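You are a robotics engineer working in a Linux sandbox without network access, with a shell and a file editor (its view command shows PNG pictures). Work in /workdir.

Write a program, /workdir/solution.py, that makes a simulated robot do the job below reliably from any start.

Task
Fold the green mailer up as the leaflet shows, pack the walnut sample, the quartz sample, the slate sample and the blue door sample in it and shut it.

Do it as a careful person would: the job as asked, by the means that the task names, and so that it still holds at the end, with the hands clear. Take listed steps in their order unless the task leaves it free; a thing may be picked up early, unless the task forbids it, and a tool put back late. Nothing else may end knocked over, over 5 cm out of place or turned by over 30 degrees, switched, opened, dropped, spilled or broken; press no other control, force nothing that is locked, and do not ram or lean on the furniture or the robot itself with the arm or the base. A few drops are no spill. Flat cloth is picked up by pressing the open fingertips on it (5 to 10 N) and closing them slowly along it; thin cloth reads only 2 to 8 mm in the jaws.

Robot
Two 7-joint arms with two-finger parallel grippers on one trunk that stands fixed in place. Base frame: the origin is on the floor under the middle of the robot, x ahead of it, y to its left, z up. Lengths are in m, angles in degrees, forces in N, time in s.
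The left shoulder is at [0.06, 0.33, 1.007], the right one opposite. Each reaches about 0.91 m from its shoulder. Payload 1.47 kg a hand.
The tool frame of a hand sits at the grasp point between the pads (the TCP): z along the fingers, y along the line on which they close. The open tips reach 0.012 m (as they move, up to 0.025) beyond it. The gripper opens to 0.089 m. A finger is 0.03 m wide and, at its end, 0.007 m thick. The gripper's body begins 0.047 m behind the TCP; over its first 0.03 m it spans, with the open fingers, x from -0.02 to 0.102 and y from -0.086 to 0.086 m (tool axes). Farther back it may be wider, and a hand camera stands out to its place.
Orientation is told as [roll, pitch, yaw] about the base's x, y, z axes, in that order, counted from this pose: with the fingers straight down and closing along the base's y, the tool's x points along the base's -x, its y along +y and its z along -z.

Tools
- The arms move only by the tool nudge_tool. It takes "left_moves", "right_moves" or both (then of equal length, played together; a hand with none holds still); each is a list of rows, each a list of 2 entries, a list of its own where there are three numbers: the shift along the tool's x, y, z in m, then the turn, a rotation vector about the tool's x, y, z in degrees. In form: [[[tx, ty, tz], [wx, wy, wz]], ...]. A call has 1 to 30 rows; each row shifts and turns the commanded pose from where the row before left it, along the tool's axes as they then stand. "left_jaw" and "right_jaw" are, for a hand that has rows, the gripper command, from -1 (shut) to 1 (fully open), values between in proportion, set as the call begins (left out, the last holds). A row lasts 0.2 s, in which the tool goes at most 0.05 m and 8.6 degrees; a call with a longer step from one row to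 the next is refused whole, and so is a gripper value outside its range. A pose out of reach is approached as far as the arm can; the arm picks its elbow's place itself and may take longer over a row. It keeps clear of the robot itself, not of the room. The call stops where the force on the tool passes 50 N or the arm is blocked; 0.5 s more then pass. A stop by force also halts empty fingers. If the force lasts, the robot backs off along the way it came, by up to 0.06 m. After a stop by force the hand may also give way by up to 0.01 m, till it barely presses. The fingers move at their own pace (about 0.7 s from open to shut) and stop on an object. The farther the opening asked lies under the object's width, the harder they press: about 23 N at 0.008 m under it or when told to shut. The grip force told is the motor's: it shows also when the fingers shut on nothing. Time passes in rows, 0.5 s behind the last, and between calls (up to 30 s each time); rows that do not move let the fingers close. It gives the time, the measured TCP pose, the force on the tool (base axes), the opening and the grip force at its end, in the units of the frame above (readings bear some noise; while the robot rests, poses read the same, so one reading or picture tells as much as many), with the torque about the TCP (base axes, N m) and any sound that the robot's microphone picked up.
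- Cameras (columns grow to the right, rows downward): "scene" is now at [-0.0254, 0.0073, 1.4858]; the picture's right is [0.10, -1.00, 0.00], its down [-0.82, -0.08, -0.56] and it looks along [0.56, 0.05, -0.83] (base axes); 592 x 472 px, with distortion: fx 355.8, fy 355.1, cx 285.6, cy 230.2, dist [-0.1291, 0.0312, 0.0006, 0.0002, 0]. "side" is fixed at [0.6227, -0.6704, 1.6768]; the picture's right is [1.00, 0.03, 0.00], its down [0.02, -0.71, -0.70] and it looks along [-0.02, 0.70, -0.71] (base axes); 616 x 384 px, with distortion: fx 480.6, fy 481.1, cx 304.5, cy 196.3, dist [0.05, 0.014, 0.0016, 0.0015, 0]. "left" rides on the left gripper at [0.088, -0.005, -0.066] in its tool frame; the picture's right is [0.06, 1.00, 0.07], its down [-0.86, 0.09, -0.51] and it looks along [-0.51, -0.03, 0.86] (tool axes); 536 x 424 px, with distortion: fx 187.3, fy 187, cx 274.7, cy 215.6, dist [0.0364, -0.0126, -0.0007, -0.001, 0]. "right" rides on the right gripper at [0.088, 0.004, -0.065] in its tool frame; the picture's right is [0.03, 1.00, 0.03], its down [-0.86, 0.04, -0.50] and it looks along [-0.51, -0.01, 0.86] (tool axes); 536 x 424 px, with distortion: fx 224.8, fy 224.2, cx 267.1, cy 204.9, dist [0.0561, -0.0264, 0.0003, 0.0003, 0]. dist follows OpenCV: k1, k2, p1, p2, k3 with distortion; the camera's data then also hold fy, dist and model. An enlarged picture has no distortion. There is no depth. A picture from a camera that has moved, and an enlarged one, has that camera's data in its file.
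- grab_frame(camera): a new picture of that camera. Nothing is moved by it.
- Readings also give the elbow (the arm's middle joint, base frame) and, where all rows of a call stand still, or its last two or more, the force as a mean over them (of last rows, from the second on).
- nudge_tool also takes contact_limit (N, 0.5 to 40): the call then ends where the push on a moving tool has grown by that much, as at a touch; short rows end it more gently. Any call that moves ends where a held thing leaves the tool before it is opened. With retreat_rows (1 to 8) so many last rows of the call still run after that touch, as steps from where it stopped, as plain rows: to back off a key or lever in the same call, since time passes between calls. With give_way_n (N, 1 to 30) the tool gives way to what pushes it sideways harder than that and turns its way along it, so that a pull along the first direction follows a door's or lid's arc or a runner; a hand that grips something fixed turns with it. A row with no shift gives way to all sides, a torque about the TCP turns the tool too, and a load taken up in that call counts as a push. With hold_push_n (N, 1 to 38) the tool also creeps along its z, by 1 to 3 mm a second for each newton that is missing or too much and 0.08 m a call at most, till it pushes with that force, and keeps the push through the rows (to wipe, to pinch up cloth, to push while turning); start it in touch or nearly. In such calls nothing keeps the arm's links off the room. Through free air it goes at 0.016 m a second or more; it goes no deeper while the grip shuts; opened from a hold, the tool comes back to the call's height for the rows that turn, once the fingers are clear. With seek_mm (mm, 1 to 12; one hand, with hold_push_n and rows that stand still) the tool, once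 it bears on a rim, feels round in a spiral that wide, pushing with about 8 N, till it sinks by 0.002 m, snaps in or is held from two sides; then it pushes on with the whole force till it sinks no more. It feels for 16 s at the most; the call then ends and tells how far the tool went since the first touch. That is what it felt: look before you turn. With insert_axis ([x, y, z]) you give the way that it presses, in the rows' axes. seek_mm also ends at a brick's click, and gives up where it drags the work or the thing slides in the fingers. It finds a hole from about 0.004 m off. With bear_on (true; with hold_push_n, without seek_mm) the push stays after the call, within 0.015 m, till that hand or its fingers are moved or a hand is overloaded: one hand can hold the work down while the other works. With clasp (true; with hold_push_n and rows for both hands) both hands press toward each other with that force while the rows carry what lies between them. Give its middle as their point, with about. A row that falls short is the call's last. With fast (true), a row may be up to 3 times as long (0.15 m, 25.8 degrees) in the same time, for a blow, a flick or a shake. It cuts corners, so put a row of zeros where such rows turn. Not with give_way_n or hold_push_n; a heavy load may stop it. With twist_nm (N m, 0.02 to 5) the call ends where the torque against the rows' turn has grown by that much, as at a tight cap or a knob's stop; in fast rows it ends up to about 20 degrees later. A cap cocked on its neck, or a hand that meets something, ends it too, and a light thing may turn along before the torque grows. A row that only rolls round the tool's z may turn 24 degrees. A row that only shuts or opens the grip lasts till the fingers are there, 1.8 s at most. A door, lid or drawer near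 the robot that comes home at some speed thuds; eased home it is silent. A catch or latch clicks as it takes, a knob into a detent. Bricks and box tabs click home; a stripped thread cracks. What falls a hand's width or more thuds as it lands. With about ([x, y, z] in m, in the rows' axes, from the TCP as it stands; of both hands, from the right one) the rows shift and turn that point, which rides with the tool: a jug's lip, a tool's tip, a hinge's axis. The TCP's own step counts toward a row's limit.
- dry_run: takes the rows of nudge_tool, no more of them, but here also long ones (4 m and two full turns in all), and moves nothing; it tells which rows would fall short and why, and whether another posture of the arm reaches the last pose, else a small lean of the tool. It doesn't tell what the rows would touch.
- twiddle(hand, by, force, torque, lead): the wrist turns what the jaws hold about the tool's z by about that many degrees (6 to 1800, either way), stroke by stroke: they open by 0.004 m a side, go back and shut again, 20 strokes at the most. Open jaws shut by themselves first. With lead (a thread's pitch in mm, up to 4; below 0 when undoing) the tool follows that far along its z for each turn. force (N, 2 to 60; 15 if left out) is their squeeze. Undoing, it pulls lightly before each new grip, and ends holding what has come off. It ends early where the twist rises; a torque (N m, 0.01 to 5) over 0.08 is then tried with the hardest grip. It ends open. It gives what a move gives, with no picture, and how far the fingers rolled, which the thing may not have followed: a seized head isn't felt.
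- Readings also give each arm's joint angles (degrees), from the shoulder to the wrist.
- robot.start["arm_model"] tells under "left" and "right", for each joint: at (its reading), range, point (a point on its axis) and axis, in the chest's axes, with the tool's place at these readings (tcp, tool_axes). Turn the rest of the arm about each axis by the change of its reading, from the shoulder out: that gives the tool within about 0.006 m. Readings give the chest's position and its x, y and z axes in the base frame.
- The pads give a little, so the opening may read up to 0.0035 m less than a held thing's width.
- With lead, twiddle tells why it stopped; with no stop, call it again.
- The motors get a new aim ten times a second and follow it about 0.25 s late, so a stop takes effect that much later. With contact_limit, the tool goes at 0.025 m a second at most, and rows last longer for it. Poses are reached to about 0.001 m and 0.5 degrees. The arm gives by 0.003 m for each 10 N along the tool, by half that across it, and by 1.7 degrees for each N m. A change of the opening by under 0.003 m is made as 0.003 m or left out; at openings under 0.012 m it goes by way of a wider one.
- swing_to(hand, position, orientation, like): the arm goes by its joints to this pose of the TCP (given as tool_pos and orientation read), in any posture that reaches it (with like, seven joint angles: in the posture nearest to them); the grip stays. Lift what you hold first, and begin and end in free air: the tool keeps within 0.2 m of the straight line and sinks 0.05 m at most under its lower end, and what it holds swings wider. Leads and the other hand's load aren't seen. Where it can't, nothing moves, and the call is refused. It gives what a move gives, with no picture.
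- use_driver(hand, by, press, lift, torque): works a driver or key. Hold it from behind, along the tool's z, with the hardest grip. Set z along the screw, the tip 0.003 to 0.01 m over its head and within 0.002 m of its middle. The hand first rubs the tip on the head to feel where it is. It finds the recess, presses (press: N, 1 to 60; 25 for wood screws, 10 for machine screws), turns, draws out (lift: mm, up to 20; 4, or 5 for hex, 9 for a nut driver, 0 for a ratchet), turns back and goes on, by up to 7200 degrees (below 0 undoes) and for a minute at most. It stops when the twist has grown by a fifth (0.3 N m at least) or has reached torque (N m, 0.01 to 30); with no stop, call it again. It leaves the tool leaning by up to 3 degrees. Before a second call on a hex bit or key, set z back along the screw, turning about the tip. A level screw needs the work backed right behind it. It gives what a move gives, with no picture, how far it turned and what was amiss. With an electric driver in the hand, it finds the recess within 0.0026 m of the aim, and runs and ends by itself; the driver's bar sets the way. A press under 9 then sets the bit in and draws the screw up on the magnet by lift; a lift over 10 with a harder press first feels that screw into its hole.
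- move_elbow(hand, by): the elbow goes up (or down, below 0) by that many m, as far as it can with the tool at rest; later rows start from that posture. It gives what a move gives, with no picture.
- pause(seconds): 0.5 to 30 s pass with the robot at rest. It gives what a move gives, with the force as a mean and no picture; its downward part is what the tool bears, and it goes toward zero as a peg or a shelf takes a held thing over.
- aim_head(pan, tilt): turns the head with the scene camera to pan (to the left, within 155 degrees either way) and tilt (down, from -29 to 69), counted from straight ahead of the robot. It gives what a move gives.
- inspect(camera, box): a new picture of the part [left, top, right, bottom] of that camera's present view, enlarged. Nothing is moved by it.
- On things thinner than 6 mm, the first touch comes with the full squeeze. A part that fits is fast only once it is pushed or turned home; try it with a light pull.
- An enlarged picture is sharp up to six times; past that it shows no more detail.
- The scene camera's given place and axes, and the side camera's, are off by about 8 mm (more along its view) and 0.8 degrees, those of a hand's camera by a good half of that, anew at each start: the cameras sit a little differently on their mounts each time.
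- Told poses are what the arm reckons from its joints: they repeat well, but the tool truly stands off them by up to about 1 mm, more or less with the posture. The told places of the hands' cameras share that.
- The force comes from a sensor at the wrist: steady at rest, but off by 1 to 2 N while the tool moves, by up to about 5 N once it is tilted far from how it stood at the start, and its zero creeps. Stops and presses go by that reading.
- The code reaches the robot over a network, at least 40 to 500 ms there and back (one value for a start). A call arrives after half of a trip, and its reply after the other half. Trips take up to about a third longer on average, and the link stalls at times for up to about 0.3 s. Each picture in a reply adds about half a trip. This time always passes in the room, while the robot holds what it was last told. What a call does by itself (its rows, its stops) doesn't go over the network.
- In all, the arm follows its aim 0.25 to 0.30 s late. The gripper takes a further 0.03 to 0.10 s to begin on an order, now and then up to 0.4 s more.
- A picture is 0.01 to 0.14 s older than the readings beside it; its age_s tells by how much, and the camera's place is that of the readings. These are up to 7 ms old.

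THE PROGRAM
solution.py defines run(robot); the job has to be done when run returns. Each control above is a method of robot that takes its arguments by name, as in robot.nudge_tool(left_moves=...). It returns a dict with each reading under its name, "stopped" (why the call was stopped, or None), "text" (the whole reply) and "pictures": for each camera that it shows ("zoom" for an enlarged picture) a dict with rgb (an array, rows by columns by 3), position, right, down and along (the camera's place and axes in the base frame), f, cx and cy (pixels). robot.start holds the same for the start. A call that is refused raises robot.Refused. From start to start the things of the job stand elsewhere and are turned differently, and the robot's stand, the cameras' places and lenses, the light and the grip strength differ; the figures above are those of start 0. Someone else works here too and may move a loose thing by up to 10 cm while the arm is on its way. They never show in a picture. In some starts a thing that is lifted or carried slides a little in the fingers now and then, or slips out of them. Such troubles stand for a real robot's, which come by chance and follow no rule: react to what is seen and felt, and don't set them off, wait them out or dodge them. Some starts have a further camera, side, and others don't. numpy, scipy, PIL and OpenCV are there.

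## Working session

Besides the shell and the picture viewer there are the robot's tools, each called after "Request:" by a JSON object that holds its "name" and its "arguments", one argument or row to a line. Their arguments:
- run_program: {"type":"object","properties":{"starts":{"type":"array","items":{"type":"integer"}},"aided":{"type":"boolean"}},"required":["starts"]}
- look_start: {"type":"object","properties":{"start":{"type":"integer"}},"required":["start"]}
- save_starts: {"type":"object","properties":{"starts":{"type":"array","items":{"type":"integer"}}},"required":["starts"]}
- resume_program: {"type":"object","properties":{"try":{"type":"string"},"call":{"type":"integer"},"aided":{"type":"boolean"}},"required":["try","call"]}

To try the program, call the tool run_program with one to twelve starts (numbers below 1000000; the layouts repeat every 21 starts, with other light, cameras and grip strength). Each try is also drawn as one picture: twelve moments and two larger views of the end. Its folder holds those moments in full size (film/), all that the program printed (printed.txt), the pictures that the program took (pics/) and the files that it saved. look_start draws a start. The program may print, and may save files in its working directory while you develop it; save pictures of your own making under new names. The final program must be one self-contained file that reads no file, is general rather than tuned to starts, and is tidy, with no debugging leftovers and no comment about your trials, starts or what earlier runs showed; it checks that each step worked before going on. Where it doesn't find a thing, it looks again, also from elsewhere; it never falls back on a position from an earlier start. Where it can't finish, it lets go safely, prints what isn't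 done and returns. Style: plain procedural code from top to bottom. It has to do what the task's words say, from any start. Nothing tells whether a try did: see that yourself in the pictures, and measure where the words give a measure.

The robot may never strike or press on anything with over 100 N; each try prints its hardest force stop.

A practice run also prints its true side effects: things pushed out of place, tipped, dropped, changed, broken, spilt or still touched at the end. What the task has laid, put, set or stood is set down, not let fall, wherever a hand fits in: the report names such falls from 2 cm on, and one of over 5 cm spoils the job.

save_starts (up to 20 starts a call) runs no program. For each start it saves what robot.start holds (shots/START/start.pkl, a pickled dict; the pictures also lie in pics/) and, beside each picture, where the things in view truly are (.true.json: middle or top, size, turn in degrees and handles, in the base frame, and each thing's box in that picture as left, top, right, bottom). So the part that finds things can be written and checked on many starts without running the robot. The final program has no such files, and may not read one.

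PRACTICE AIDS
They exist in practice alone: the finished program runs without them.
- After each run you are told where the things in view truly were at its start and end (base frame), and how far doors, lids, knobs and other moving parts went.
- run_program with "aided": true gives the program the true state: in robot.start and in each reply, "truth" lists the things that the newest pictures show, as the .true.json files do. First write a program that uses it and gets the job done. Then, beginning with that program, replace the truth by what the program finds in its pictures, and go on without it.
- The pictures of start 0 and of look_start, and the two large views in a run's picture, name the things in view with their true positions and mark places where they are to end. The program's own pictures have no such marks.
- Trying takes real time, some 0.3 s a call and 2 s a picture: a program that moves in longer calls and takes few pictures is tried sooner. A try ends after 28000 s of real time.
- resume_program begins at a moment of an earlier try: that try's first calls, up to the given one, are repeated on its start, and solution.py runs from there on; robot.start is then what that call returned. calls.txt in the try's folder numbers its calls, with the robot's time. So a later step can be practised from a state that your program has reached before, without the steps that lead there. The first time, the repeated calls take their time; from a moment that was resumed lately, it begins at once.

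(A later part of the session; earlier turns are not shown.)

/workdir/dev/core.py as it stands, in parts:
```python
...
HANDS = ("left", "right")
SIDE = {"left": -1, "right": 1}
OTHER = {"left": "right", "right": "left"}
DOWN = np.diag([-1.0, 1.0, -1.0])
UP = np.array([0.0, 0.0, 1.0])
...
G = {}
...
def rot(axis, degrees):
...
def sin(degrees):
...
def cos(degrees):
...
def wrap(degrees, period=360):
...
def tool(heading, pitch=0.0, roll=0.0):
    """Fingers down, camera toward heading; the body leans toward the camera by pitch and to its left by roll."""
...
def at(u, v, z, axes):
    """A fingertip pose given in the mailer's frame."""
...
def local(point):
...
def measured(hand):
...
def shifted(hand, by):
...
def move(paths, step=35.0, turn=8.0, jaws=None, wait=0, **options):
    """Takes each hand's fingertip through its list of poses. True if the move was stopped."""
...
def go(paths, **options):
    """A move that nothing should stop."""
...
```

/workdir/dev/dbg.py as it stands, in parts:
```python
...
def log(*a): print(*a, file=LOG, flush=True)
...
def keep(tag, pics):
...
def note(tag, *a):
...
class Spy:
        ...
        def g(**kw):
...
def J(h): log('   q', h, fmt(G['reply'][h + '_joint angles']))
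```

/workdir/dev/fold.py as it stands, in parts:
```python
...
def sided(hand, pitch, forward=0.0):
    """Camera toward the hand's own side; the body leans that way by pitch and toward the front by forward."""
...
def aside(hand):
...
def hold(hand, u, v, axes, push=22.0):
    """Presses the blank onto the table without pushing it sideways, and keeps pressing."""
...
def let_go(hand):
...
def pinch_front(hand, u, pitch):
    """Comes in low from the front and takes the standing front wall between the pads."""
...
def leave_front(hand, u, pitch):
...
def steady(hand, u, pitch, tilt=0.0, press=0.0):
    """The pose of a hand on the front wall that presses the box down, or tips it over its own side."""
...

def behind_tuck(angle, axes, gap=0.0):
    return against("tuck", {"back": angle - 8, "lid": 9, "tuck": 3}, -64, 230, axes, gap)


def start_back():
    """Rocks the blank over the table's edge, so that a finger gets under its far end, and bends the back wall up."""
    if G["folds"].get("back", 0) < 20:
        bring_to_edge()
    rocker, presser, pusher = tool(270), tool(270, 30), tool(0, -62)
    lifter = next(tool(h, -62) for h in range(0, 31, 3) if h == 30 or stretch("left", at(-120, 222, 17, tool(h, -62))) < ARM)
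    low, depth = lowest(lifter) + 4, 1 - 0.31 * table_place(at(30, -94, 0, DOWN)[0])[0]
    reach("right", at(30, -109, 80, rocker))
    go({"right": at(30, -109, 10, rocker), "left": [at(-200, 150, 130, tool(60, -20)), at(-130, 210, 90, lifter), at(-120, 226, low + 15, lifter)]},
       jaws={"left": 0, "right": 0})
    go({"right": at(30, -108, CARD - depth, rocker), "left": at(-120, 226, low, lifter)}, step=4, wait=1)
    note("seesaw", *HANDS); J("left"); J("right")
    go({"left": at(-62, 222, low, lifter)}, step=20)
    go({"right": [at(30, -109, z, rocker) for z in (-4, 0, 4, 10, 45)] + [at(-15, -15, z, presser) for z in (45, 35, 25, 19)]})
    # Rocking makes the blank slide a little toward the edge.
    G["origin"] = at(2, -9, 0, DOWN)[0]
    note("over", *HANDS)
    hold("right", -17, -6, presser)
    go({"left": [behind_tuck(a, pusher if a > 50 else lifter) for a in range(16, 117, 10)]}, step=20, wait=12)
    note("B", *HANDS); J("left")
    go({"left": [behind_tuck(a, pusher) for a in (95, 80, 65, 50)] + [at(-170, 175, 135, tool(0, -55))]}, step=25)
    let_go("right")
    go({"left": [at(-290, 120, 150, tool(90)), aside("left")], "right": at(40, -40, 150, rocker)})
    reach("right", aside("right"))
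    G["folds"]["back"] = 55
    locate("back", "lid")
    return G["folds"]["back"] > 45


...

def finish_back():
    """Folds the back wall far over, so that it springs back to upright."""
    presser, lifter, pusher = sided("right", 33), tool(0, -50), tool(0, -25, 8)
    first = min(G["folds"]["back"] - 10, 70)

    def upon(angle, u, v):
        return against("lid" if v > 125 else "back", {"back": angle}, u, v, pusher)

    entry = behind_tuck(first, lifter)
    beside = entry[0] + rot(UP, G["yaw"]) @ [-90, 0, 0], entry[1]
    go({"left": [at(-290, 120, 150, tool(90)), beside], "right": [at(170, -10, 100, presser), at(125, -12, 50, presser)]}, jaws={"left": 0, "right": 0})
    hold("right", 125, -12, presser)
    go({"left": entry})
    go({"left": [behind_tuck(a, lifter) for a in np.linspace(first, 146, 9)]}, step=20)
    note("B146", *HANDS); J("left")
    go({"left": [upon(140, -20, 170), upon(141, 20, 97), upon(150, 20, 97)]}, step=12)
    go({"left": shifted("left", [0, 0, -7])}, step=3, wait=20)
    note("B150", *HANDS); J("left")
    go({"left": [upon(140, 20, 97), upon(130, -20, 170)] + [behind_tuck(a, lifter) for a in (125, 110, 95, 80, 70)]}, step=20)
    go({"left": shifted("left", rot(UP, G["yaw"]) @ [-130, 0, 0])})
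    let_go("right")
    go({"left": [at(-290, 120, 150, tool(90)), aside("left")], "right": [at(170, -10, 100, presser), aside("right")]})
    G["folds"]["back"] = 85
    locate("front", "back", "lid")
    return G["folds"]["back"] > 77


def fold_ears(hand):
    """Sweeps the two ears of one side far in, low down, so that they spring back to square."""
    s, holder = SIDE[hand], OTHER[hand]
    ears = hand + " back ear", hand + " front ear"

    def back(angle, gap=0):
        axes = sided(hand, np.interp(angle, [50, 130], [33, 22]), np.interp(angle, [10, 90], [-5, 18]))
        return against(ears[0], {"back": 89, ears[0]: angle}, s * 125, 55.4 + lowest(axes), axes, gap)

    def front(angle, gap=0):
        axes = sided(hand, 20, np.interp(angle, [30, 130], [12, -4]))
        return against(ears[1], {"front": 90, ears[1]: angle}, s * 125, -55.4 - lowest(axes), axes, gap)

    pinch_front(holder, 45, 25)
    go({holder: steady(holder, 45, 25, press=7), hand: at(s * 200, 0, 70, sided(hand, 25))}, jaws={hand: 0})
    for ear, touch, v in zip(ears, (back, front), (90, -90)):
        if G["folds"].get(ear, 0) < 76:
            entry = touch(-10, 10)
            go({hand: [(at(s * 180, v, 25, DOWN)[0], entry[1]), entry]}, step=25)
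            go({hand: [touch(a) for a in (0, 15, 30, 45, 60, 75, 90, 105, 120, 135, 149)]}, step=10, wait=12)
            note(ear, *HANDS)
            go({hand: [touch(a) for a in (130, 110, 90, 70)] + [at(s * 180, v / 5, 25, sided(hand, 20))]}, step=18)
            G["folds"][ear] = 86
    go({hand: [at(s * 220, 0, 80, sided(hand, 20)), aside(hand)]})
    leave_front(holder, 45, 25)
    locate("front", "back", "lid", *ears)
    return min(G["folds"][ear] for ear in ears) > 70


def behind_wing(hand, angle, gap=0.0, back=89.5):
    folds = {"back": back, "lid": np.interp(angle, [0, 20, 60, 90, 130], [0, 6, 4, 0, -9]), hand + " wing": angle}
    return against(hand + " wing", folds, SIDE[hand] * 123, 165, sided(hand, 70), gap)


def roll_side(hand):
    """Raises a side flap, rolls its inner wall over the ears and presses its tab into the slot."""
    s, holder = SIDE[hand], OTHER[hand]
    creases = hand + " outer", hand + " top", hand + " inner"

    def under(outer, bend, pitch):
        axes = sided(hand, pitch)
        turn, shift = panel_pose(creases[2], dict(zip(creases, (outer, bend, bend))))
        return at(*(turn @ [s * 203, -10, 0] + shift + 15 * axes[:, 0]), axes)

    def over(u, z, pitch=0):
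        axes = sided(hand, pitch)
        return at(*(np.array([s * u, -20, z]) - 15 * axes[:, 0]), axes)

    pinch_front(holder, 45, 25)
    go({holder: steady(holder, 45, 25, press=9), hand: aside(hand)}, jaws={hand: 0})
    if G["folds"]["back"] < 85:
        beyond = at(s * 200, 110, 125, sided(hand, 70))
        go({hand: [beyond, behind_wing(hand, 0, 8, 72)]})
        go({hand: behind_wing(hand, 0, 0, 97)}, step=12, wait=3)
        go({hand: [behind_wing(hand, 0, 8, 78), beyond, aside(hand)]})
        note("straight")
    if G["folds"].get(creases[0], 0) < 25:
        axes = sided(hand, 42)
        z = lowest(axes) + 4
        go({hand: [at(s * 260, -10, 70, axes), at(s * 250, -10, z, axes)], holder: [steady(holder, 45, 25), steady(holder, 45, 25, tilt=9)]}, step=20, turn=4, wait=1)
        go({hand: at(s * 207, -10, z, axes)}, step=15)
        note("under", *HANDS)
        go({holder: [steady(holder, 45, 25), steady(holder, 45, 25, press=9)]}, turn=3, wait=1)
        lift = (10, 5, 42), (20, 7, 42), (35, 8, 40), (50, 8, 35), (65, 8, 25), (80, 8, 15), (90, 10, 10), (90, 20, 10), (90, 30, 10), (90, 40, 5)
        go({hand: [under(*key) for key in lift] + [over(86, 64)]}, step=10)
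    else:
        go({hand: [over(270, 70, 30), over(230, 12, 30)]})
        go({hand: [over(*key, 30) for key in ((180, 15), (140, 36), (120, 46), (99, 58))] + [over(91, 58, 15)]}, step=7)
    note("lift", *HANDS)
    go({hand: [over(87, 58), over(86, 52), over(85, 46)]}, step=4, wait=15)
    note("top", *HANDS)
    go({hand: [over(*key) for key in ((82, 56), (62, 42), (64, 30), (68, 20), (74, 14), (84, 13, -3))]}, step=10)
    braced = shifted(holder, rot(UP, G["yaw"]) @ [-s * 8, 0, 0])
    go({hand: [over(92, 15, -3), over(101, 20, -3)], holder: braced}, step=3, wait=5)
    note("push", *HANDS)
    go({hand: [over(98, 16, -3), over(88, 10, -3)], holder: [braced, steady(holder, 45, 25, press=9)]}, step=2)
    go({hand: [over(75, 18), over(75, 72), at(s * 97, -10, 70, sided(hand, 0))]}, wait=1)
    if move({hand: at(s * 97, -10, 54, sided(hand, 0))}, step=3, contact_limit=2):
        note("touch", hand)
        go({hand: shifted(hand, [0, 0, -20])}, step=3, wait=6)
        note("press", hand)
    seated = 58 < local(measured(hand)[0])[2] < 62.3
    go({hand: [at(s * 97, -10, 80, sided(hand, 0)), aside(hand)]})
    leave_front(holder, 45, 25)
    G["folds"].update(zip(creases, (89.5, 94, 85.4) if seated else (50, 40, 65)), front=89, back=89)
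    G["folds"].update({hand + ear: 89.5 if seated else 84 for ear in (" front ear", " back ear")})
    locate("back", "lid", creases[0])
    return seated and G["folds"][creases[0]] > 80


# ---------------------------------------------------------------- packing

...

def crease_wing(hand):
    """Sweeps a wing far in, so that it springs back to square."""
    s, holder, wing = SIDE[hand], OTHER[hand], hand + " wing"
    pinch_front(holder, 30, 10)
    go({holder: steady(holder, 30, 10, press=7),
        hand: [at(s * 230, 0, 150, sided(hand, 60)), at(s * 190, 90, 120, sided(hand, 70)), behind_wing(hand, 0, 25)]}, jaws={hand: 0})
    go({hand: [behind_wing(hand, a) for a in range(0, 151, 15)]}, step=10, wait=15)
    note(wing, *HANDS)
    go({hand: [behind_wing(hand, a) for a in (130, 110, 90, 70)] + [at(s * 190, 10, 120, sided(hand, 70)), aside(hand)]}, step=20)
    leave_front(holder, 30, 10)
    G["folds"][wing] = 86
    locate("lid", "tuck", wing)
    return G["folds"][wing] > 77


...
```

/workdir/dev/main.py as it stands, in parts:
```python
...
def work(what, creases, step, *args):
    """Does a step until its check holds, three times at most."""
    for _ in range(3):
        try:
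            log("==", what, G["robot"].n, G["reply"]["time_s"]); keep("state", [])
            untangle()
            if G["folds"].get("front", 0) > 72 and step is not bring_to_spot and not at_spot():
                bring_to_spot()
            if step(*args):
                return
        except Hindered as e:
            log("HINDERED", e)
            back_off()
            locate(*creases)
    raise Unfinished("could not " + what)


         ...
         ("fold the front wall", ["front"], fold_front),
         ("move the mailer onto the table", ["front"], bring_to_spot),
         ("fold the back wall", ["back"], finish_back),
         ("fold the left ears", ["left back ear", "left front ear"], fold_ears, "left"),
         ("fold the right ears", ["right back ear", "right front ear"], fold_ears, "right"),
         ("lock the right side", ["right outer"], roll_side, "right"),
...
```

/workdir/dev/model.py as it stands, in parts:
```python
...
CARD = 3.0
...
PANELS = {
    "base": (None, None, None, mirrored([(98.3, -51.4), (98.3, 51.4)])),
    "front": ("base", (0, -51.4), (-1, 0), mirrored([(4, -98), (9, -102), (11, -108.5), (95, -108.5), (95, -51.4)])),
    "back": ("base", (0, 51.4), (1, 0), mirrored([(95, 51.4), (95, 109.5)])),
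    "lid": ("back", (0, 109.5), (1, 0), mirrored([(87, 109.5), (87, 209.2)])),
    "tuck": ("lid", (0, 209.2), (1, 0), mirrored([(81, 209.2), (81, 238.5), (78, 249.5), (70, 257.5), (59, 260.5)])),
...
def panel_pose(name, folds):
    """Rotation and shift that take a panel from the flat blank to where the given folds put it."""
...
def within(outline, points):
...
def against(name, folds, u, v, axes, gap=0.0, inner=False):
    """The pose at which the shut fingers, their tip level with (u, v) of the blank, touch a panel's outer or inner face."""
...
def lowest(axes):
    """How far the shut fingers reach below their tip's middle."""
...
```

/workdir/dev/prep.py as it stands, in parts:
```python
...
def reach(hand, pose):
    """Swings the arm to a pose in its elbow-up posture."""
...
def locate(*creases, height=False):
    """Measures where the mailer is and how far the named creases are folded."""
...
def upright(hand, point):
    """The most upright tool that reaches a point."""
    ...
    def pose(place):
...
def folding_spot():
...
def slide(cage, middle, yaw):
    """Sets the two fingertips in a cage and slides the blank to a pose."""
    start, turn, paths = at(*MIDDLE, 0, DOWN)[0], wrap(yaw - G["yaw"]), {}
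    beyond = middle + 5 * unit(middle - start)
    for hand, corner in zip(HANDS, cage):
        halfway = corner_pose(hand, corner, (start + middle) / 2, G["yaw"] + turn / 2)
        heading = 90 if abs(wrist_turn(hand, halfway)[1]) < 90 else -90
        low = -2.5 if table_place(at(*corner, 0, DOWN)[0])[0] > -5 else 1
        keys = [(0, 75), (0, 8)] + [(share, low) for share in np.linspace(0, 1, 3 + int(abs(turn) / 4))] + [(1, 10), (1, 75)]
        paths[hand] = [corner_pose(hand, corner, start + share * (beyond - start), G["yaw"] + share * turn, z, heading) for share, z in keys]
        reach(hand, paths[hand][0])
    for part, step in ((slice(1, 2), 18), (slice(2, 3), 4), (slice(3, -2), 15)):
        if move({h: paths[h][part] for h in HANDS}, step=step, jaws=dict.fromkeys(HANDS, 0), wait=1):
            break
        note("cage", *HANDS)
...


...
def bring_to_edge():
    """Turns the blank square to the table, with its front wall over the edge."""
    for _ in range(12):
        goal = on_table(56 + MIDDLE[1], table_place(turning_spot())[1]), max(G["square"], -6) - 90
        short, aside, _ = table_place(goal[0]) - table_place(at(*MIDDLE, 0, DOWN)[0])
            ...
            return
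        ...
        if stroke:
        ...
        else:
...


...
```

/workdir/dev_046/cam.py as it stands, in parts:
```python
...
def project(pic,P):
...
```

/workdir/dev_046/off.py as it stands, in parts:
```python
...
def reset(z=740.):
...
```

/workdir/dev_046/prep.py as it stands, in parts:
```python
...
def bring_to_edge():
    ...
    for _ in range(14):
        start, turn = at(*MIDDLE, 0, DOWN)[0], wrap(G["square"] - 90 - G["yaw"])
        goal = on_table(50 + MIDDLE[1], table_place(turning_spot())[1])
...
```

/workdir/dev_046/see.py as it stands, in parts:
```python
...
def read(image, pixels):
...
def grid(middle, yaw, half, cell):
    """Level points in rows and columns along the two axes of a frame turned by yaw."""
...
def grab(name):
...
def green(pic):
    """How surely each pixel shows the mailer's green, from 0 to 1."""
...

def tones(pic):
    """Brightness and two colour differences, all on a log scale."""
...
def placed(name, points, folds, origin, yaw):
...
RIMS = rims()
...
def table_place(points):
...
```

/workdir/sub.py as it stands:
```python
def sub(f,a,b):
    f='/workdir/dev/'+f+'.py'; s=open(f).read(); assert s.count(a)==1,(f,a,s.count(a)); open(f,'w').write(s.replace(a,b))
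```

```bash
cd /workdir && for s in 13; do ./lg 051_start$s "move the mailer" 200 "fold the right ears" | sed -E 's/ e [^ ]+//g' | head -17; done; ./lg 051_start1 "fold the back" 200 "fold the left ears" | sed -E 's/ e [^ ]+//g'
```

```text
runs/051_start13
== move the mailer onto the table 139 282.7
#142 pinch r 30.3,-50.6,35.1 F 0.6,-0.0,0.2 w2.9 B=54 F=90 Lfe=-12 Rfe=-12 |-0.1,0.9,-0.4,-0.2
#148 locate 0.93 576,27,735 -89.9 F:84 B:54 Lfe=-12 Lwg=6 Rfe=-12 |0.3,-0.7,-0.4,0.2
== fold the back wall 148 298.1
#155 hold r 125.2,-11.8,10.5 F -0.6,0.5,21.2 B=52 F=84 Lwg=6 Rfe=-12 |-0.2,-0.3,-0.4,-0.0
   q right -14,35,31,117,34,29,72
#157 B146 l -63.5,-86.1,116.6 F -0.4,0.7,1.7 r 125.2,-11.8,10.5 F -0.7,0.5,21.1 Lfe=-12 Lwg=6 lid=12 Rfe=-12 |-0.1,-0.0,-0.4,-0.1
   q left -69,61,81,136,-21,27,-70
#159 B150 l 20.1,20.3,31.9 F -2.5,1.8,11.8 r 125.2,-11.8,10.5 F -0.9,0.7,20.8 B=145 F=84 Lbe=-19 Rbe=-19 Rfe=-12 |-0.2,-0.3,-0.4,-0.0
   q left -20,59,56,92,-26,48,-56
#164 locate 0.92 575,26,735 -89.9 F:84 B:83 lid:2 Lfe=-12 Lwg=6 Rfe=-12 |0.2,-0.6,-0.4,0.2
== fold the left ears 164 341.9
#167 pinch r 45.2,-51.6,36.0 F 0.1,0.3,0.2 w2.9 B=82 F=90 Lfe=-12 Rbe=-6 Rfe=-12 |0.4,-0.6,-0.4,0.0
#170 left back ear l -75.8,23.7,12.0 F -1.3,-0.4,0.5 r 45.5,-49.4,35.1 F 3.0,-2.7,12.2 w3.2 B=88 F=90 Lbe=143 Lfe=-12 Lwg=92 Rfe=-12 |0.6,1.9,-0.4,-0.2
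#173 left front ear l -77.4,-20.1,9.5 F -0.8,0.8,-0.3 r 44.6,-48.7,34.7 F 2.6,-1.1,10.4 w2.9 B=75 F=90 Lbe=79 Lfe=146 Lwg=58 Rfe=-12 |-0.2,2.3,-0.4,0.2
#180 locate 0.88 577,26,735 -89.9 F:84 B:75 lid:1 Lbe:79 Lfe:-4 Lfe=81 Lwg=56 Rfe=-12 |-0.0,-0.9,-0.4,0.2
runs/051_start1
== fold the back wall 148 323.4
#155 hold r 125.3,-12.0,10.0 F -0.7,0.5,21.8 B=54 F=84 Lwg=8 Rfe=-11 |-1.3,1.9,0.1,0.0
   q right -7,33,26,116,39,30,70
#157 B146 l -63.3,-86.6,117.5 F 0.6,1.8,0.4 r 125.3,-12.0,10.0 F -0.8,0.5,21.7 Lfe=-11 Lwg=8 lid=12 Rfe=-11 |-1.1,1.6,0.1,0.1
   q left -72,51,82,137,-1,29,-85
#159 B150 l 20.9,19.6,32.4 F -0.9,1.9,12.0 r 125.4,-12.0,10.0 F -0.9,0.7,21.3 B=146 F=84 Lbe=-23 Rbe=-23 Rfe=-11 |-1.0,1.2,0.1,0.5
   q left -18,52,50,94,-15,46,-64
#164 locate 0.91 574,45,743 -90.3 F:84 B:84 lid:2 Lbe=-8 Lfe=-11 Lwg=8 Rfe=-11 |-0.2,0.5,0.1,0.3
== fold the left ears 164 371.4
```

```bash
cd /workdir
cat > dev/t3.py <<'E'
from off import *
exec(open('/workdir/dev/prep.py').read()); exec(open('/workdir/dev/fold.py').read())
reset(); G['origin']=np.zeros(3); G['yaw']=0.
def panel_points(name,folds):
    o=np.array(PANELS[name][3]); g=np.stack(np.meshgrid(np.arange(o[:,0].min(),o[:,0].max(),3),np.arange(o[:,1].min(),o[:,1].max(),3)),-1).reshape(-1,2)
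    p=np.vstack([g[within(PANELS[name][3],g)],RIMS[name][0][:,:2]]); return placed(name,np.column_stack([p,np.full(len(p),1.5)]),folds,G['origin'],0)
def clear(pose,pts,fingers=True):
    x,y,z=((pts-pose[0])@pose[1]).T; d=-z; best=1e9
    for a,b,h,n,f in ([(-15,15,6.5,0,8),(-15,15,13,8,42),(-15,15,24,42,52)] if fingers else [])+[(-20,20,36,52,60),(-20,20,50,60,100),(-38,38,57,100,196),(-42,42,42,196,330),(0,102,22,75,160)]:
        q=np.stack([np.maximum(a-x,x-b),abs(y)-h,np.maximum(n-d,d-f)],1)
        best=min(best,(np.linalg.norm(np.maximum(q,0),axis=1)+np.minimum(q.max(1),0)).min())
    return best-1.5
if __name__=='__main__':
  hand='left'; s=-1; ear='left back ear'
  for pit,fw in ((([50,130],[33,22]),([10,90],[-5,18])),(([50,130],[39,26]),([0,70],[-5,22])),(([70,140],[39,26]),([0,70],[-3,24])),(([70,140],[40,30]),([0,70],[-3,20]))):
    for B,w in ((79,0),(84,8),(89,0),(89,10)):
        o=[]
        for a in (-10,0,15,30,45,60,75,90,105,120,135,149):
            axes=sided(hand,np.interp(a,*pit),np.interp(a,*fw)); pose=against(ear,{'back':89,ear:a},s*125,55.4+lowest(axes),axes)
            o.append(clear(pose,panel_points('left wing',{'back':B,'left wing':w})))
        print(B,w,np.round(o))
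    print(np.array([against(ear,{'back':89,ear:a},s*125,55.4+lowest(ax),ax)[0] for a in (0,45,90,120,149) for ax in [sided(hand,np.interp(a,*pit),np.interp(a,*fw))]]).round().tolist())
E
cd dev && python3 t3.py
```

```text
79 0 [ 7. 10. 13. 15. 15. 12. 11. 16. 18. 18. 16. 12.]
84 8 [ 8. 11. 14. 15. 15. 11.  3.  4.  6.  7.  6.  2.]
89 0 [ 8. 11. 13. 15. 14. 10.  2.  2.  4.  4.  3. -1.]
89 10 [ 9. 12. 14. 15. 15. 10.  1. -1. -2. -1. -2. -5.]
[[-125.0, 66.0, 14.0], [-129.0, 43.0, 14.0], [-110.0, 22.0, 14.0], [-93.0, 18.0, 13.0], [-77.0, 24.0, 13.0]]
79 0 [18. 21. 24. 28. 27. 24. 23. 23. 24. 23. 20. 16.]
84 8 [19. 22. 25. 27. 28. 24. 16. 11. 11. 12.  9.  6.]
89 0 [19. 22. 24. 26. 27. 24. 15.  9.  9.  9.  7.  3.]
89 10 [20. 23. 25. 26. 27. 24. 16.  6.  2.  4.  2. -1.]
[[-125.0, 66.0, 15.0], [-129.0, 43.0, 16.0], [-110.0, 22.0, 16.0], [-93.0, 18.0, 15.0], [-76.0, 25.0, 14.0]]
79 0 [18. 21. 25. 28. 28. 26. 28. 26. 26. 26. 23. 18.]
84 8 [19. 22. 25. 27. 29. 26. 21. 15. 14. 14. 12.  8.]
89 0 [18. 21. 24. 27. 28. 25. 19. 13. 11. 11.  9.  5.]
89 10 [19. 22. 25. 26. 28. 26. 19. 10.  5.  6.  4.  0.]
[[-125.0, 66.0, 15.0], [-129.0, 43.0, 16.0], [-110.0, 22.0, 16.0], [-92.0, 19.0, 15.0], [-76.0, 25.0, 14.0]]
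79 0 [19. 22. 26. 29. 28. 26. 25. 22. 21. 21. 17. 13.]
84 8 [20. 24. 26. 29. 29. 26. 20. 13.  9.  9.  7.  3.]
89 0 [20. 23. 26. 28. 29. 26. 20. 12.  6.  6.  4. -0.]
89 10 [21. 24. 26. 28. 28. 26. 20. 11.  2.  1. -1. -4.]
[[-125.0, 66.0, 15.0], [-129.0, 43.0, 16.0], [-109.0, 22.0, 16.0], [-92.0, 19.0, 16.0], [-76.0, 25.0, 15.0]]
```

```bash
cd /workdir/dev && cat > t4.py <<'E'
from t3 import *
hand='left'; s=-1; ear='left back ear'
W=np.vstack([panel_points('left wing',{'back':88,'left wing':6}),panel_points('lid',{'back':88})])
Fe=np.vstack([panel_points(n,{'front':90,'left front ear':-8}) for n in ('left front ear','front')])
def cam(pose): return min((pose[0]+pose[1]@np.array([102,y,-75]))[2] for y in (-22,22))+2
for a in (0,30,45,60,75,90,105,120,135,149):
    R=[]
    for p in range(10,42,3):
      for f in range(-6,33,3):
        for t in (-20,0,20):
            axes=sided(hand,p,f)@rot(UP,t); pose=against(ear,{'back':89,ear:a},s*125,55.4+lowest(axes),axes)
            c=clear(pose,W),clear(pose,Fe),cam(pose); R.append((round(min(c)),p,f,t,[round(x) for x in c]))
    axes=sided(hand,np.interp(a,[50,130],[33,22]),np.interp(a,[10,90],[-5,18])); pose=against(ear,{'back':89,ear:a},s*125,55.4+lowest(axes),axes)
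    print(a,max(R),max(r for r in R if r[3]==0),'old',round(clear(pose,W)),round(clear(pose,Fe)),round(cam(pose)))
E
python3 t4.py
```

```text
0 (19, 34, -6, 20, [19, 85, 19]) (15, 37, 0, 0, [18, 77, 15]) old 11 82 21
30 (18, 34, 9, 0, [18, 54, 18]) (18, 34, 9, 0, [18, 54, 18]) old 15 63 23
45 (20, 31, 15, -20, [20, 35, 20]) (17, 34, 12, 0, [19, 42, 17]) old 15 50 22
60 (20, 31, 15, -20, [20, 26, 21]) (16, 34, 15, 0, [17, 29, 16]) old 10 35 23
75 (17, 34, 12, -20, [19, 21, 17]) (13, 37, 9, 0, [13, 28, 13]) old 1 20 25
90 (13, 37, 9, -20, [15, 18, 13]) (9, 37, 15, 0, [9, 14, 10]) old 1 8 26
105 (9, 37, 12, -20, [11, 9, 12]) (4, 40, 15, 0, [5, 9, 4]) old 2 4 30
120 (6, 40, 12, -20, [7, 8, 6]) (2, 40, 18, 0, [2, 4, 3]) old 2 2 34
135 (2, 40, 15, -20, [2, 4, 5]) (1, 40, 21, 0, [2, 1, 1]) old 1 2 37
149 (1, 25, 21, 0, [1, 2, 29]) (1, 25, 21, 0, [1, 2, 29]) old -2 5 37
```

```bash
cd /workdir && python3 - <<'E'
s=open('dev/fold.py').read()
def between(s,a,b,new):
    i=s.index(a); j=s.index(b,i); return s[:i]+new+s[j:]
s=between(s,'def behind_tuck(','def finish_back():','''def sideways(hand, lean):
    """Camera up; the body leans far toward the hand's own side."""
    return tool(90 + 90 * SIDE[hand], -lean)


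def behind_tuck(hand, angle, lean):
    return against("tuck", {"back": angle - 8, "lid": 9, "tuck": 3}, SIDE[hand] * 60, 232, sideways(hand, lean))


def near_hand():
    """The hand on the side where a blank that lies square to the table is easier to reach."""
    return "left" if G["square"] > 0 else "right"


def start_back():
    """Rocks the blank over the table's edge, so that a finger gets under its far end, and bends the back wall up."""
    if G["folds"].get("back", 0) < 20:
        bring_to_edge()
    hand = near_hand()
    s, holder = SIDE[hand], OTHER[hand]
    rocker, presser, lifter = tool(270), tool(270, 27), sideways(hand, 62)
    low, depth = lowest(lifter) + 4, 1 - 0.31 * table_place(at(-s * 30, -94, 0, DOWN)[0])[0]
    reach(holder, at(-s * 30, -109, 80, rocker))
    go({holder: at(-s * 30, -109, 10, rocker),
        hand: [at(s * 200, 150, 130, tool(90 + s * 30, -20)), at(s * 130, 210, 90, lifter), at(s * 120, 230, low + 15, lifter)]}, jaws=SHUT)
    go({holder: at(-s * 30, -108, CARD - depth, rocker), hand: at(s * 120, 230, low, lifter)}, step=4, wait=1)
    note("seesaw", *HANDS); J("left"); J("right")
    go({hand: at(s * 62, 231, low, lifter)}, step=20)
    go({holder: [at(-s * 30, -109, z, rocker) for z in (-4, 0, 4, 10, 45)] + [at(s * 15, -15, z, presser) for z in (45, 35, 25, 19)]})
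    # Rocking makes the blank slide a little toward the edge.
    G["origin"] = at(-s * 2, -10, 0, DOWN)[0]
    note("over", *HANDS)
    hold(holder, s * 17, -5, presser)
    go({hand: [behind_tuck(hand, a, 62) for a in range(16, 117, 10)]}, step=20, wait=12)
    note("B", *HANDS); J(hand)
    go({hand: [behind_tuck(hand, a, 62) for a in (95, 80, 65, 50)] + [at(s * 170, 175, 135, sideways(hand, 55))]}, step=25)
    let_go(holder)
    go({hand: [at(s * 290, 120, 150, tool(90)), aside(hand)], holder: at(-s * 40, -40, 150, rocker)})
    reach(holder, aside(holder))
    G["folds"]["back"] = 55
    locate("back", "lid")
    return G["folds"]["back"] > 45


def fold_front():
    """Lifts the overhanging front wall from below and folds it far over, so that it springs back to upright."""
    holder = near_hand()
    hand, s = OTHER[holder], -SIDE[holder]
    skew = rot(UP, -25 * s)
    presser, lifter = sided(holder, 25), sided(hand, 0, 20) @ skew

    def below(angle, depth, gap):
        edge = np.array([s * 30, -51.4 - 57 * cos(angle), 57 * sin(angle)])
        return at(*(edge + lifter @ skew.T @ [0, s * (18 + gap), depth]), lifter)

    def outside(angle):
        axes = sided(hand, np.interp(angle, [90, 120], [0, 14]), np.interp(angle, [90, 130], [20, 10]))
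        return against("front", {"front": angle}, s * 30, -95.4, axes @ rot(UP, np.interp(angle, [90, 130], [-25 * s, 0])))

    go({holder: [at(-s * 60, 0, 90, presser), at(s * 15, 16, 75, presser), at(s * 15, 16, 30, presser)],
        hand: [at(s * 170, -140, 90, lifter), at(s * 30, -140, 60, lifter), below(0, -15, 12)]}, jaws=SHUT)
    hold(holder, s * 15, 16, presser)
    go({hand: [below(0, 36, 12), below(0, 36, 2)]}, step=12)
    note("below", *HANDS); J(hand)
    go({hand: [below(*key, -2) for key in ((0, 36), (5, 30), (12, 25), (20, 21), (30, 18), (45, 15), (60, 14), (75, 14))]}, step=8)
    note("F75", *HANDS)
    go({hand: [outside(a) for a in (90, 105, 120, 135, 142, 150)]}, step=10)
    go({hand: shifted(hand, [0, 0, -4])}, step=3, wait=20)
    note("F150", *HANDS); J(hand)
    go({hand: [outside(a) for a in (135, 110, 90, 70)] + [at(s * 30, -95, 90, lifter)]}, step=15)
    let_go(holder)
    go({holder: [at(-s * 10, 0, 90, presser), aside(holder)], hand: [at(s * 120, -95, 110, lifter), aside(hand)]})
    G["folds"]["front"] = 84
    locate("front", "back")
    return G["folds"]["front"] > 72


def work_spot():
    """Well onto the table, but while the lid still leans far back, near enough to reach behind it."""
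    x, y, z = folding_spot()
    return np.array([x if G["folds"]["back"] > 70 else min(x, max(530, G["edge"] + 65)), y, z])


def at_spot():
    return np.linalg.norm(G["origin"] - work_spot()) < 25 and abs(wrap(G["yaw"] + 90)) < 8


def bring_to_spot():
    """Takes the mailer by its front wall and pushes it to where the work is done."""
    pinch_front("right", 30, 10)
    G["origin"], G["yaw"] = work_spot(), -90.0
    go({"right": steady("right", 30, 10)}, step=15)
    leave_front("right", 30, 10)
    locate()


''')
s=s.replace('''    presser, lifter, pusher = sided("right", 33), tool(0, -50), tool(0, -25, 8)''','''    presser, pusher = sided("right", 33), tool(0, -25, 8)''')
s=s.replace('behind_tuck(first, lifter)','behind_tuck("left", first, 50)').replace('behind_tuck(a, lifter)','behind_tuck("left", a, 50)')
s=s.replace('jaws={"left": 0, "right": 0}','jaws=SHUT')
s=between(s,'def fold_ears(','def behind_wing(','''def fold_ears(hand):
    """Sweeps the two ears of one side far in, low down, so that they spring back to square."""
    s, holder = SIDE[hand], OTHER[hand]
    ears = hand + " back ear", hand + " front ear"

    def back(angle, gap=0):
        axes = sided(hand, np.interp(angle, [100, 149], [35, 27]), np.interp(angle, [0, 60, 110], [-3, 15, 22]))
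        return against(ears[0], {"back": 89, ears[0]: angle}, s * 125, 55.4 + lowest(axes), axes, gap)

    def front(angle, gap=0):
        axes = sided(hand, 20, np.interp(angle, [30, 130], [12, -4]))
        return against(ears[1], {"front": 90, ears[1]: angle}, s * 125, -55.4 - lowest(axes), axes, gap)

    pinch_front(holder, 45, 25)
    go({holder: steady(holder, 45, 25, press=7), hand: at(s * 200, 0, 70, sided(hand, 25))}, jaws={hand: 0})
    for ear, touch, v in zip(ears, (back, front), (90, -90)):
        if not G["folds"].get(ear):
            entry = touch(-10, 10)
            go({hand: [(at(s * 180, v, 25, DOWN)[0], entry[1]), entry]}, step=25)
            go({hand: [touch(a) for a in (0, 15, 30, 45, 60, 75, 90, 105, 120, 135, 149)]}, step=10, wait=12)
            note(ear, *HANDS)
            go({hand: [touch(a) for a in (130, 110, 90, 70)] + [at(s * 180, v / 5, 25, sided(hand, 20))]}, step=18)
    go({hand: at(s * 200, 0, 95, sided(hand, 15))}, wait=1)
    pic = grab(hand)
    for ear, v in zip(ears, (85, -85)):
        unfolded = placed(ear, grid(np.array([s * 124, v, 0]), 0, (9, 9), 3).reshape(-1, 3), {"front": 90, "back": 82}, G["origin"], G["yaw"])
        G["folds"][ear] = 0 if shows_green(pic, unfolded) else 80
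    go({hand: aside(hand)})
    leave_front(holder, 45, 25)
    locate("front", "back", "lid")
    return all(G["folds"][ear] for ear in ears)


''')
i=s.index('def behind_wing('); j=s.index('def roll_side('); wing=s[i:j]; s=s[:i]+s[j:]
s=s.replace('def crease_wing(hand):','''def behind_wing(hand, angle, gap=0.0):
    folds = {"back": 89.5, "lid": np.interp(angle, [0, 20, 60, 90, 130], [0, 6, 4, 0, -9]), hand + " wing": angle}
    return against(hand + " wing", folds, SIDE[hand] * 123, 165, sided(hand, 70), gap)


def crease_wing(hand):''')
s=between(s,'def roll_side(','# ---------------------------------------------------------------- packing','''def roll_side(hand):
    """Raises a side flap, presses its top flat, rolls its inner wall over the ears and presses its tab into the slot."""
    s, holder = SIDE[hand], OTHER[hand]
    creases = hand + " outer", hand + " top", hand + " inner"
    beside = grid(at(s * 122, 0, 0, DOWN)[0], G["yaw"], (8, 40), 4).reshape(-1, 3)

    def edge(side, u, z, pitch=0):
        """The pose that puts the fingertip's outer (1) or inner (-1) edge there."""
        axes = sided(hand, pitch)
        return at(*(np.array([s * u, -20, z]) - side * 15 * axes[:, 0]), axes)

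    def under(outer, bend, pitch):
        turn, shift = panel_pose(creases[2], dict(zip(creases, (outer, bend, bend))))
        u, _, z = turn @ [s * 203, 0, 0] + shift
        return edge(-1, s * u, z, pitch)

    pinch_front(holder, 45, 25)
    pressing = steady(holder, 45, 25, press=9)
    if G["folds"].get(creases[0], 0) < 20:
        go({hand: [edge(1, 270, 60, 42), edge(1, 261, 4, 42)], holder: [steady(holder, 45, 25), steady(holder, 45, 25, tilt=9)]},
           step=20, turn=4, jaws={hand: 0}, wait=1)
        go({hand: edge(1, 218, 4, 42)}, step=15)
        go({holder: [steady(holder, 45, 25), pressing]}, turn=3, wait=1)
        lift = (10, 5, 42), (20, 7, 42), (35, 8, 40), (50, 8, 35), (65, 8, 25), (80, 8, 15), (90, 10, 10), (90, 20, 10)
        go({hand: [under(*key) for key in lift] + [edge(1, 96, 80, 10), edge(1, 95, 70, 3)]}, step=10)
    else:
        go({hand: [edge(1, 270, 60, 40), edge(1, 225, 4, 40)], holder: pressing}, step=20, jaws={hand: 0})
        lift = (170, 23), (135, 27), (112, 42), (102, 48), (102, 60), (98, 68), (85, 74), (80, 75)
        go({hand: [edge(-1, *key, 40) for key in lift] + [edge(1, 99, 58, 20), edge(1, 96, 59, 3)]}, step=6, turn=4)
    note("lift", hand)
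    go({hand: [edge(1, 95, 60, -11), edge(1, 95, 42, -11)]}, step=3, turn=3, wait=12)
    note("top", hand)
    go({hand: [edge(1, 90, 44, -6), edge(1, 84, 45)]}, step=1, wait=3)
    note("in", hand)
    go({hand: [edge(1, *key) for key in ((70, 38), (70, 22), (75, 14), (84, 13, -3))]}, step=8)
    braced = shifted(holder, rot(UP, G["yaw"]) @ [-s * 8, 0, 0])
    go({hand: [edge(1, 92, 15, -3), edge(1, 101, 20, -3)], holder: braced}, step=3, wait=5)
    note("push", hand)
    go({hand: [edge(1, 98, 16, -3), edge(1, 88, 10, -3)], holder: [braced, pressing]}, step=2)
    above = at(s * 97, -18, 74, sided(hand, 0))
    go({hand: [edge(1, 75, 18), edge(1, 75, 74), above]}, wait=3)
    note("up", hand)
    seated = False
    if not shows_green(grab(hand), beside) and move({hand: shifted(hand, [0, 0, -20])}, step=3, contact_limit=2):
        go({hand: shifted(hand, [0, 0, -20])}, step=3, wait=6)
        note("press", hand)
        seated = local(measured(hand)[0])[2] < 63
        go({hand: above}, wait=3)
        seated &= not shows_green(grab(hand), beside)
    go({hand: [at(s * 97, -18, 100, sided(hand, 0)), aside(hand)]})
    leave_front(holder, 45, 25)
    G["folds"].update(zip(creases, (89.5, 94, 85.4) if seated else (40, 50, 66)))
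    if seated:
        G["folds"].update({hand + " front ear": 89.5, hand + " back ear": 89.5}, front=89, back=89)
    locate()
    return seated


''')
open('dev/fold.py','w').write(s)
from sub import sub
sub('core','DOWN = np.diag','SHUT = dict.fromkeys(HANDS, 0)\nDOWN = np.diag')
sub('prep','jaws=dict.fromkeys(HANDS, 0)','jaws=SHUT')
sub('prep','max(G["square"], -6) - 90','G["square"] - 90')
sub('see','def tones(pic):','''def shows_green(pic, points):
    keep("green", [pic]); log("green", read(green(pic), project(pic, points[None])).mean().round(2), project(pic, points).mean(0))
    return read(green(pic), project(pic, points[None])).mean() > 0.4


def tones(pic):''')
sub('main','step is not bring_to_spot and ','')
sub('main','''         ("move the mailer onto the table", ["front"], bring_to_spot),\n''','')
sub('main','["left back ear", "left front ear"]','["back"]')
sub('main','["right back ear", "right front ear"]','["back"]')
sub('main','i > 7','i > 6')
E
./rs 051_start18 213 5 7
```

```text
runs/051_start18/0213_state.pkl
```

Request:
{"name": "resume_program", "arguments": {
  "try": "051_start18",
  "call": 213,
  "aided": true
}}

```text
start 18: the program ran to its end; ended at 701 s after 113 calls; force stops 0; side effects: none; picture: runs/053_start18/film.png
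truly, at the start (base frame, m): green mailer middle [0.494, 0.154, 0.746], turned 154.0 degrees; walnut sample middle [0.803, -0.185, 0.753], turned -122.0 degrees; green mailer inside top [0.492, 0.15, 0.748], turned 154.0 degrees; quartz sample middle [0.549, -0.275, 0.753], turned -91.0 degrees; slate sample middle [0.398, 0.38, 0.753], turned -65.0 degrees; blue door sample middle [0.59, 0.38, 0.753], turned 71.0 degrees; green mailer right front ear middle [0.422, 0.276, 0.746], turned to -0.0 degrees (shut 90.0, open 0.0); green mailer right outer wall middle [0.379, 0.209, 0.746], turned to -0.0 degrees (shut 90.0, open 0.0); green mailer right wall top middle [0.35, 0.223, 0.746], turned to -0.0 degrees (shut 90.0, open 0.0); green mailer front wall middle [0.528, 0.226, 0.746], turned to 0.0 degrees (shut 90.0, open 0.0); green mailer right inner wall middle [0.321, 0.236, 0.746], turned to -0.0 degrees (shut 90.0, open 0.0); green mailer tuck flap middle [0.393, -0.058, 0.746], turned to -0.0 degrees (shut 90.0, open 0.0); green mailer left lid wing middle [0.523, -0.037, 0.746], turned to 0.0 degrees (shut 90.0, open 0.0); green mailer right back ear middle [0.354, 0.133, 0.746], turned to 0.0 degrees (shut 90.0, open 0.0); green mailer lid middle [0.425, 0.01, 0.746], turned to -0.0 degrees (shut 90.0, open 0.0); green mailer back wall middle [0.459, 0.081, 0.746], turned to -0.0 degrees (shut 90.0, open 0.0)
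truly, at the end (base frame, m): green mailer middle [0.534, -0.001, 0.746], turned -90.0 degrees; walnut sample middle [0.729, -0.258, 0.753], turned -123.0 degrees; green mailer inside top [0.538, -0.001, 0.748], turned -90.0 degrees; quartz sample middle [0.619, -0.311, 0.753], turned -90.0 degrees; slate sample middle [0.398, 0.38, 0.753], turned -65.0 degrees; blue door sample middle [0.624, 0.364, 0.753], turned 72.0 degrees
truly, parts that move: green mailer right front ear turns from 90 (shut) to 0 (open) degrees: -0 at the start, -31.6 to 145 on the way, 85.6 at the end; green mailer right outer wall turns from 90 (shut) to 0 (open) degrees: -0 at the start, -0 to 90.6 on the way, 47.6 at the end; green mailer right wall top turns from 90 (shut) to 0 (open) degrees: -0 at the start, -0 to 77.3 on the way, 38 at the end; green mailer front wall turns from 90 (shut) to 0 (open) degrees: 0 at the start, -2.9 to 147.9 on the way, 89.6 at the end; green mailer right inner wall turns from 90 (shut) to 0 (open) degrees: -0 at the start, -0.1 to 114.1 on the way, 67.2 at the end; green mailer tuck flap turns from 90 (shut) to 0 (open) degrees: -0 at the start, -0 to 1.7 on the way, 1.2 at the end; green mailer left lid wing turns from 90 (shut) to 0 (open) degrees: 0 at the start, 0 to 19 on the way, 7.1 at the end; green mailer right back ear turns from 90 (shut) to 0 (open) degrees: 0 at the start, -19.1 to 139.8 on the way, 83.9 at the end
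```

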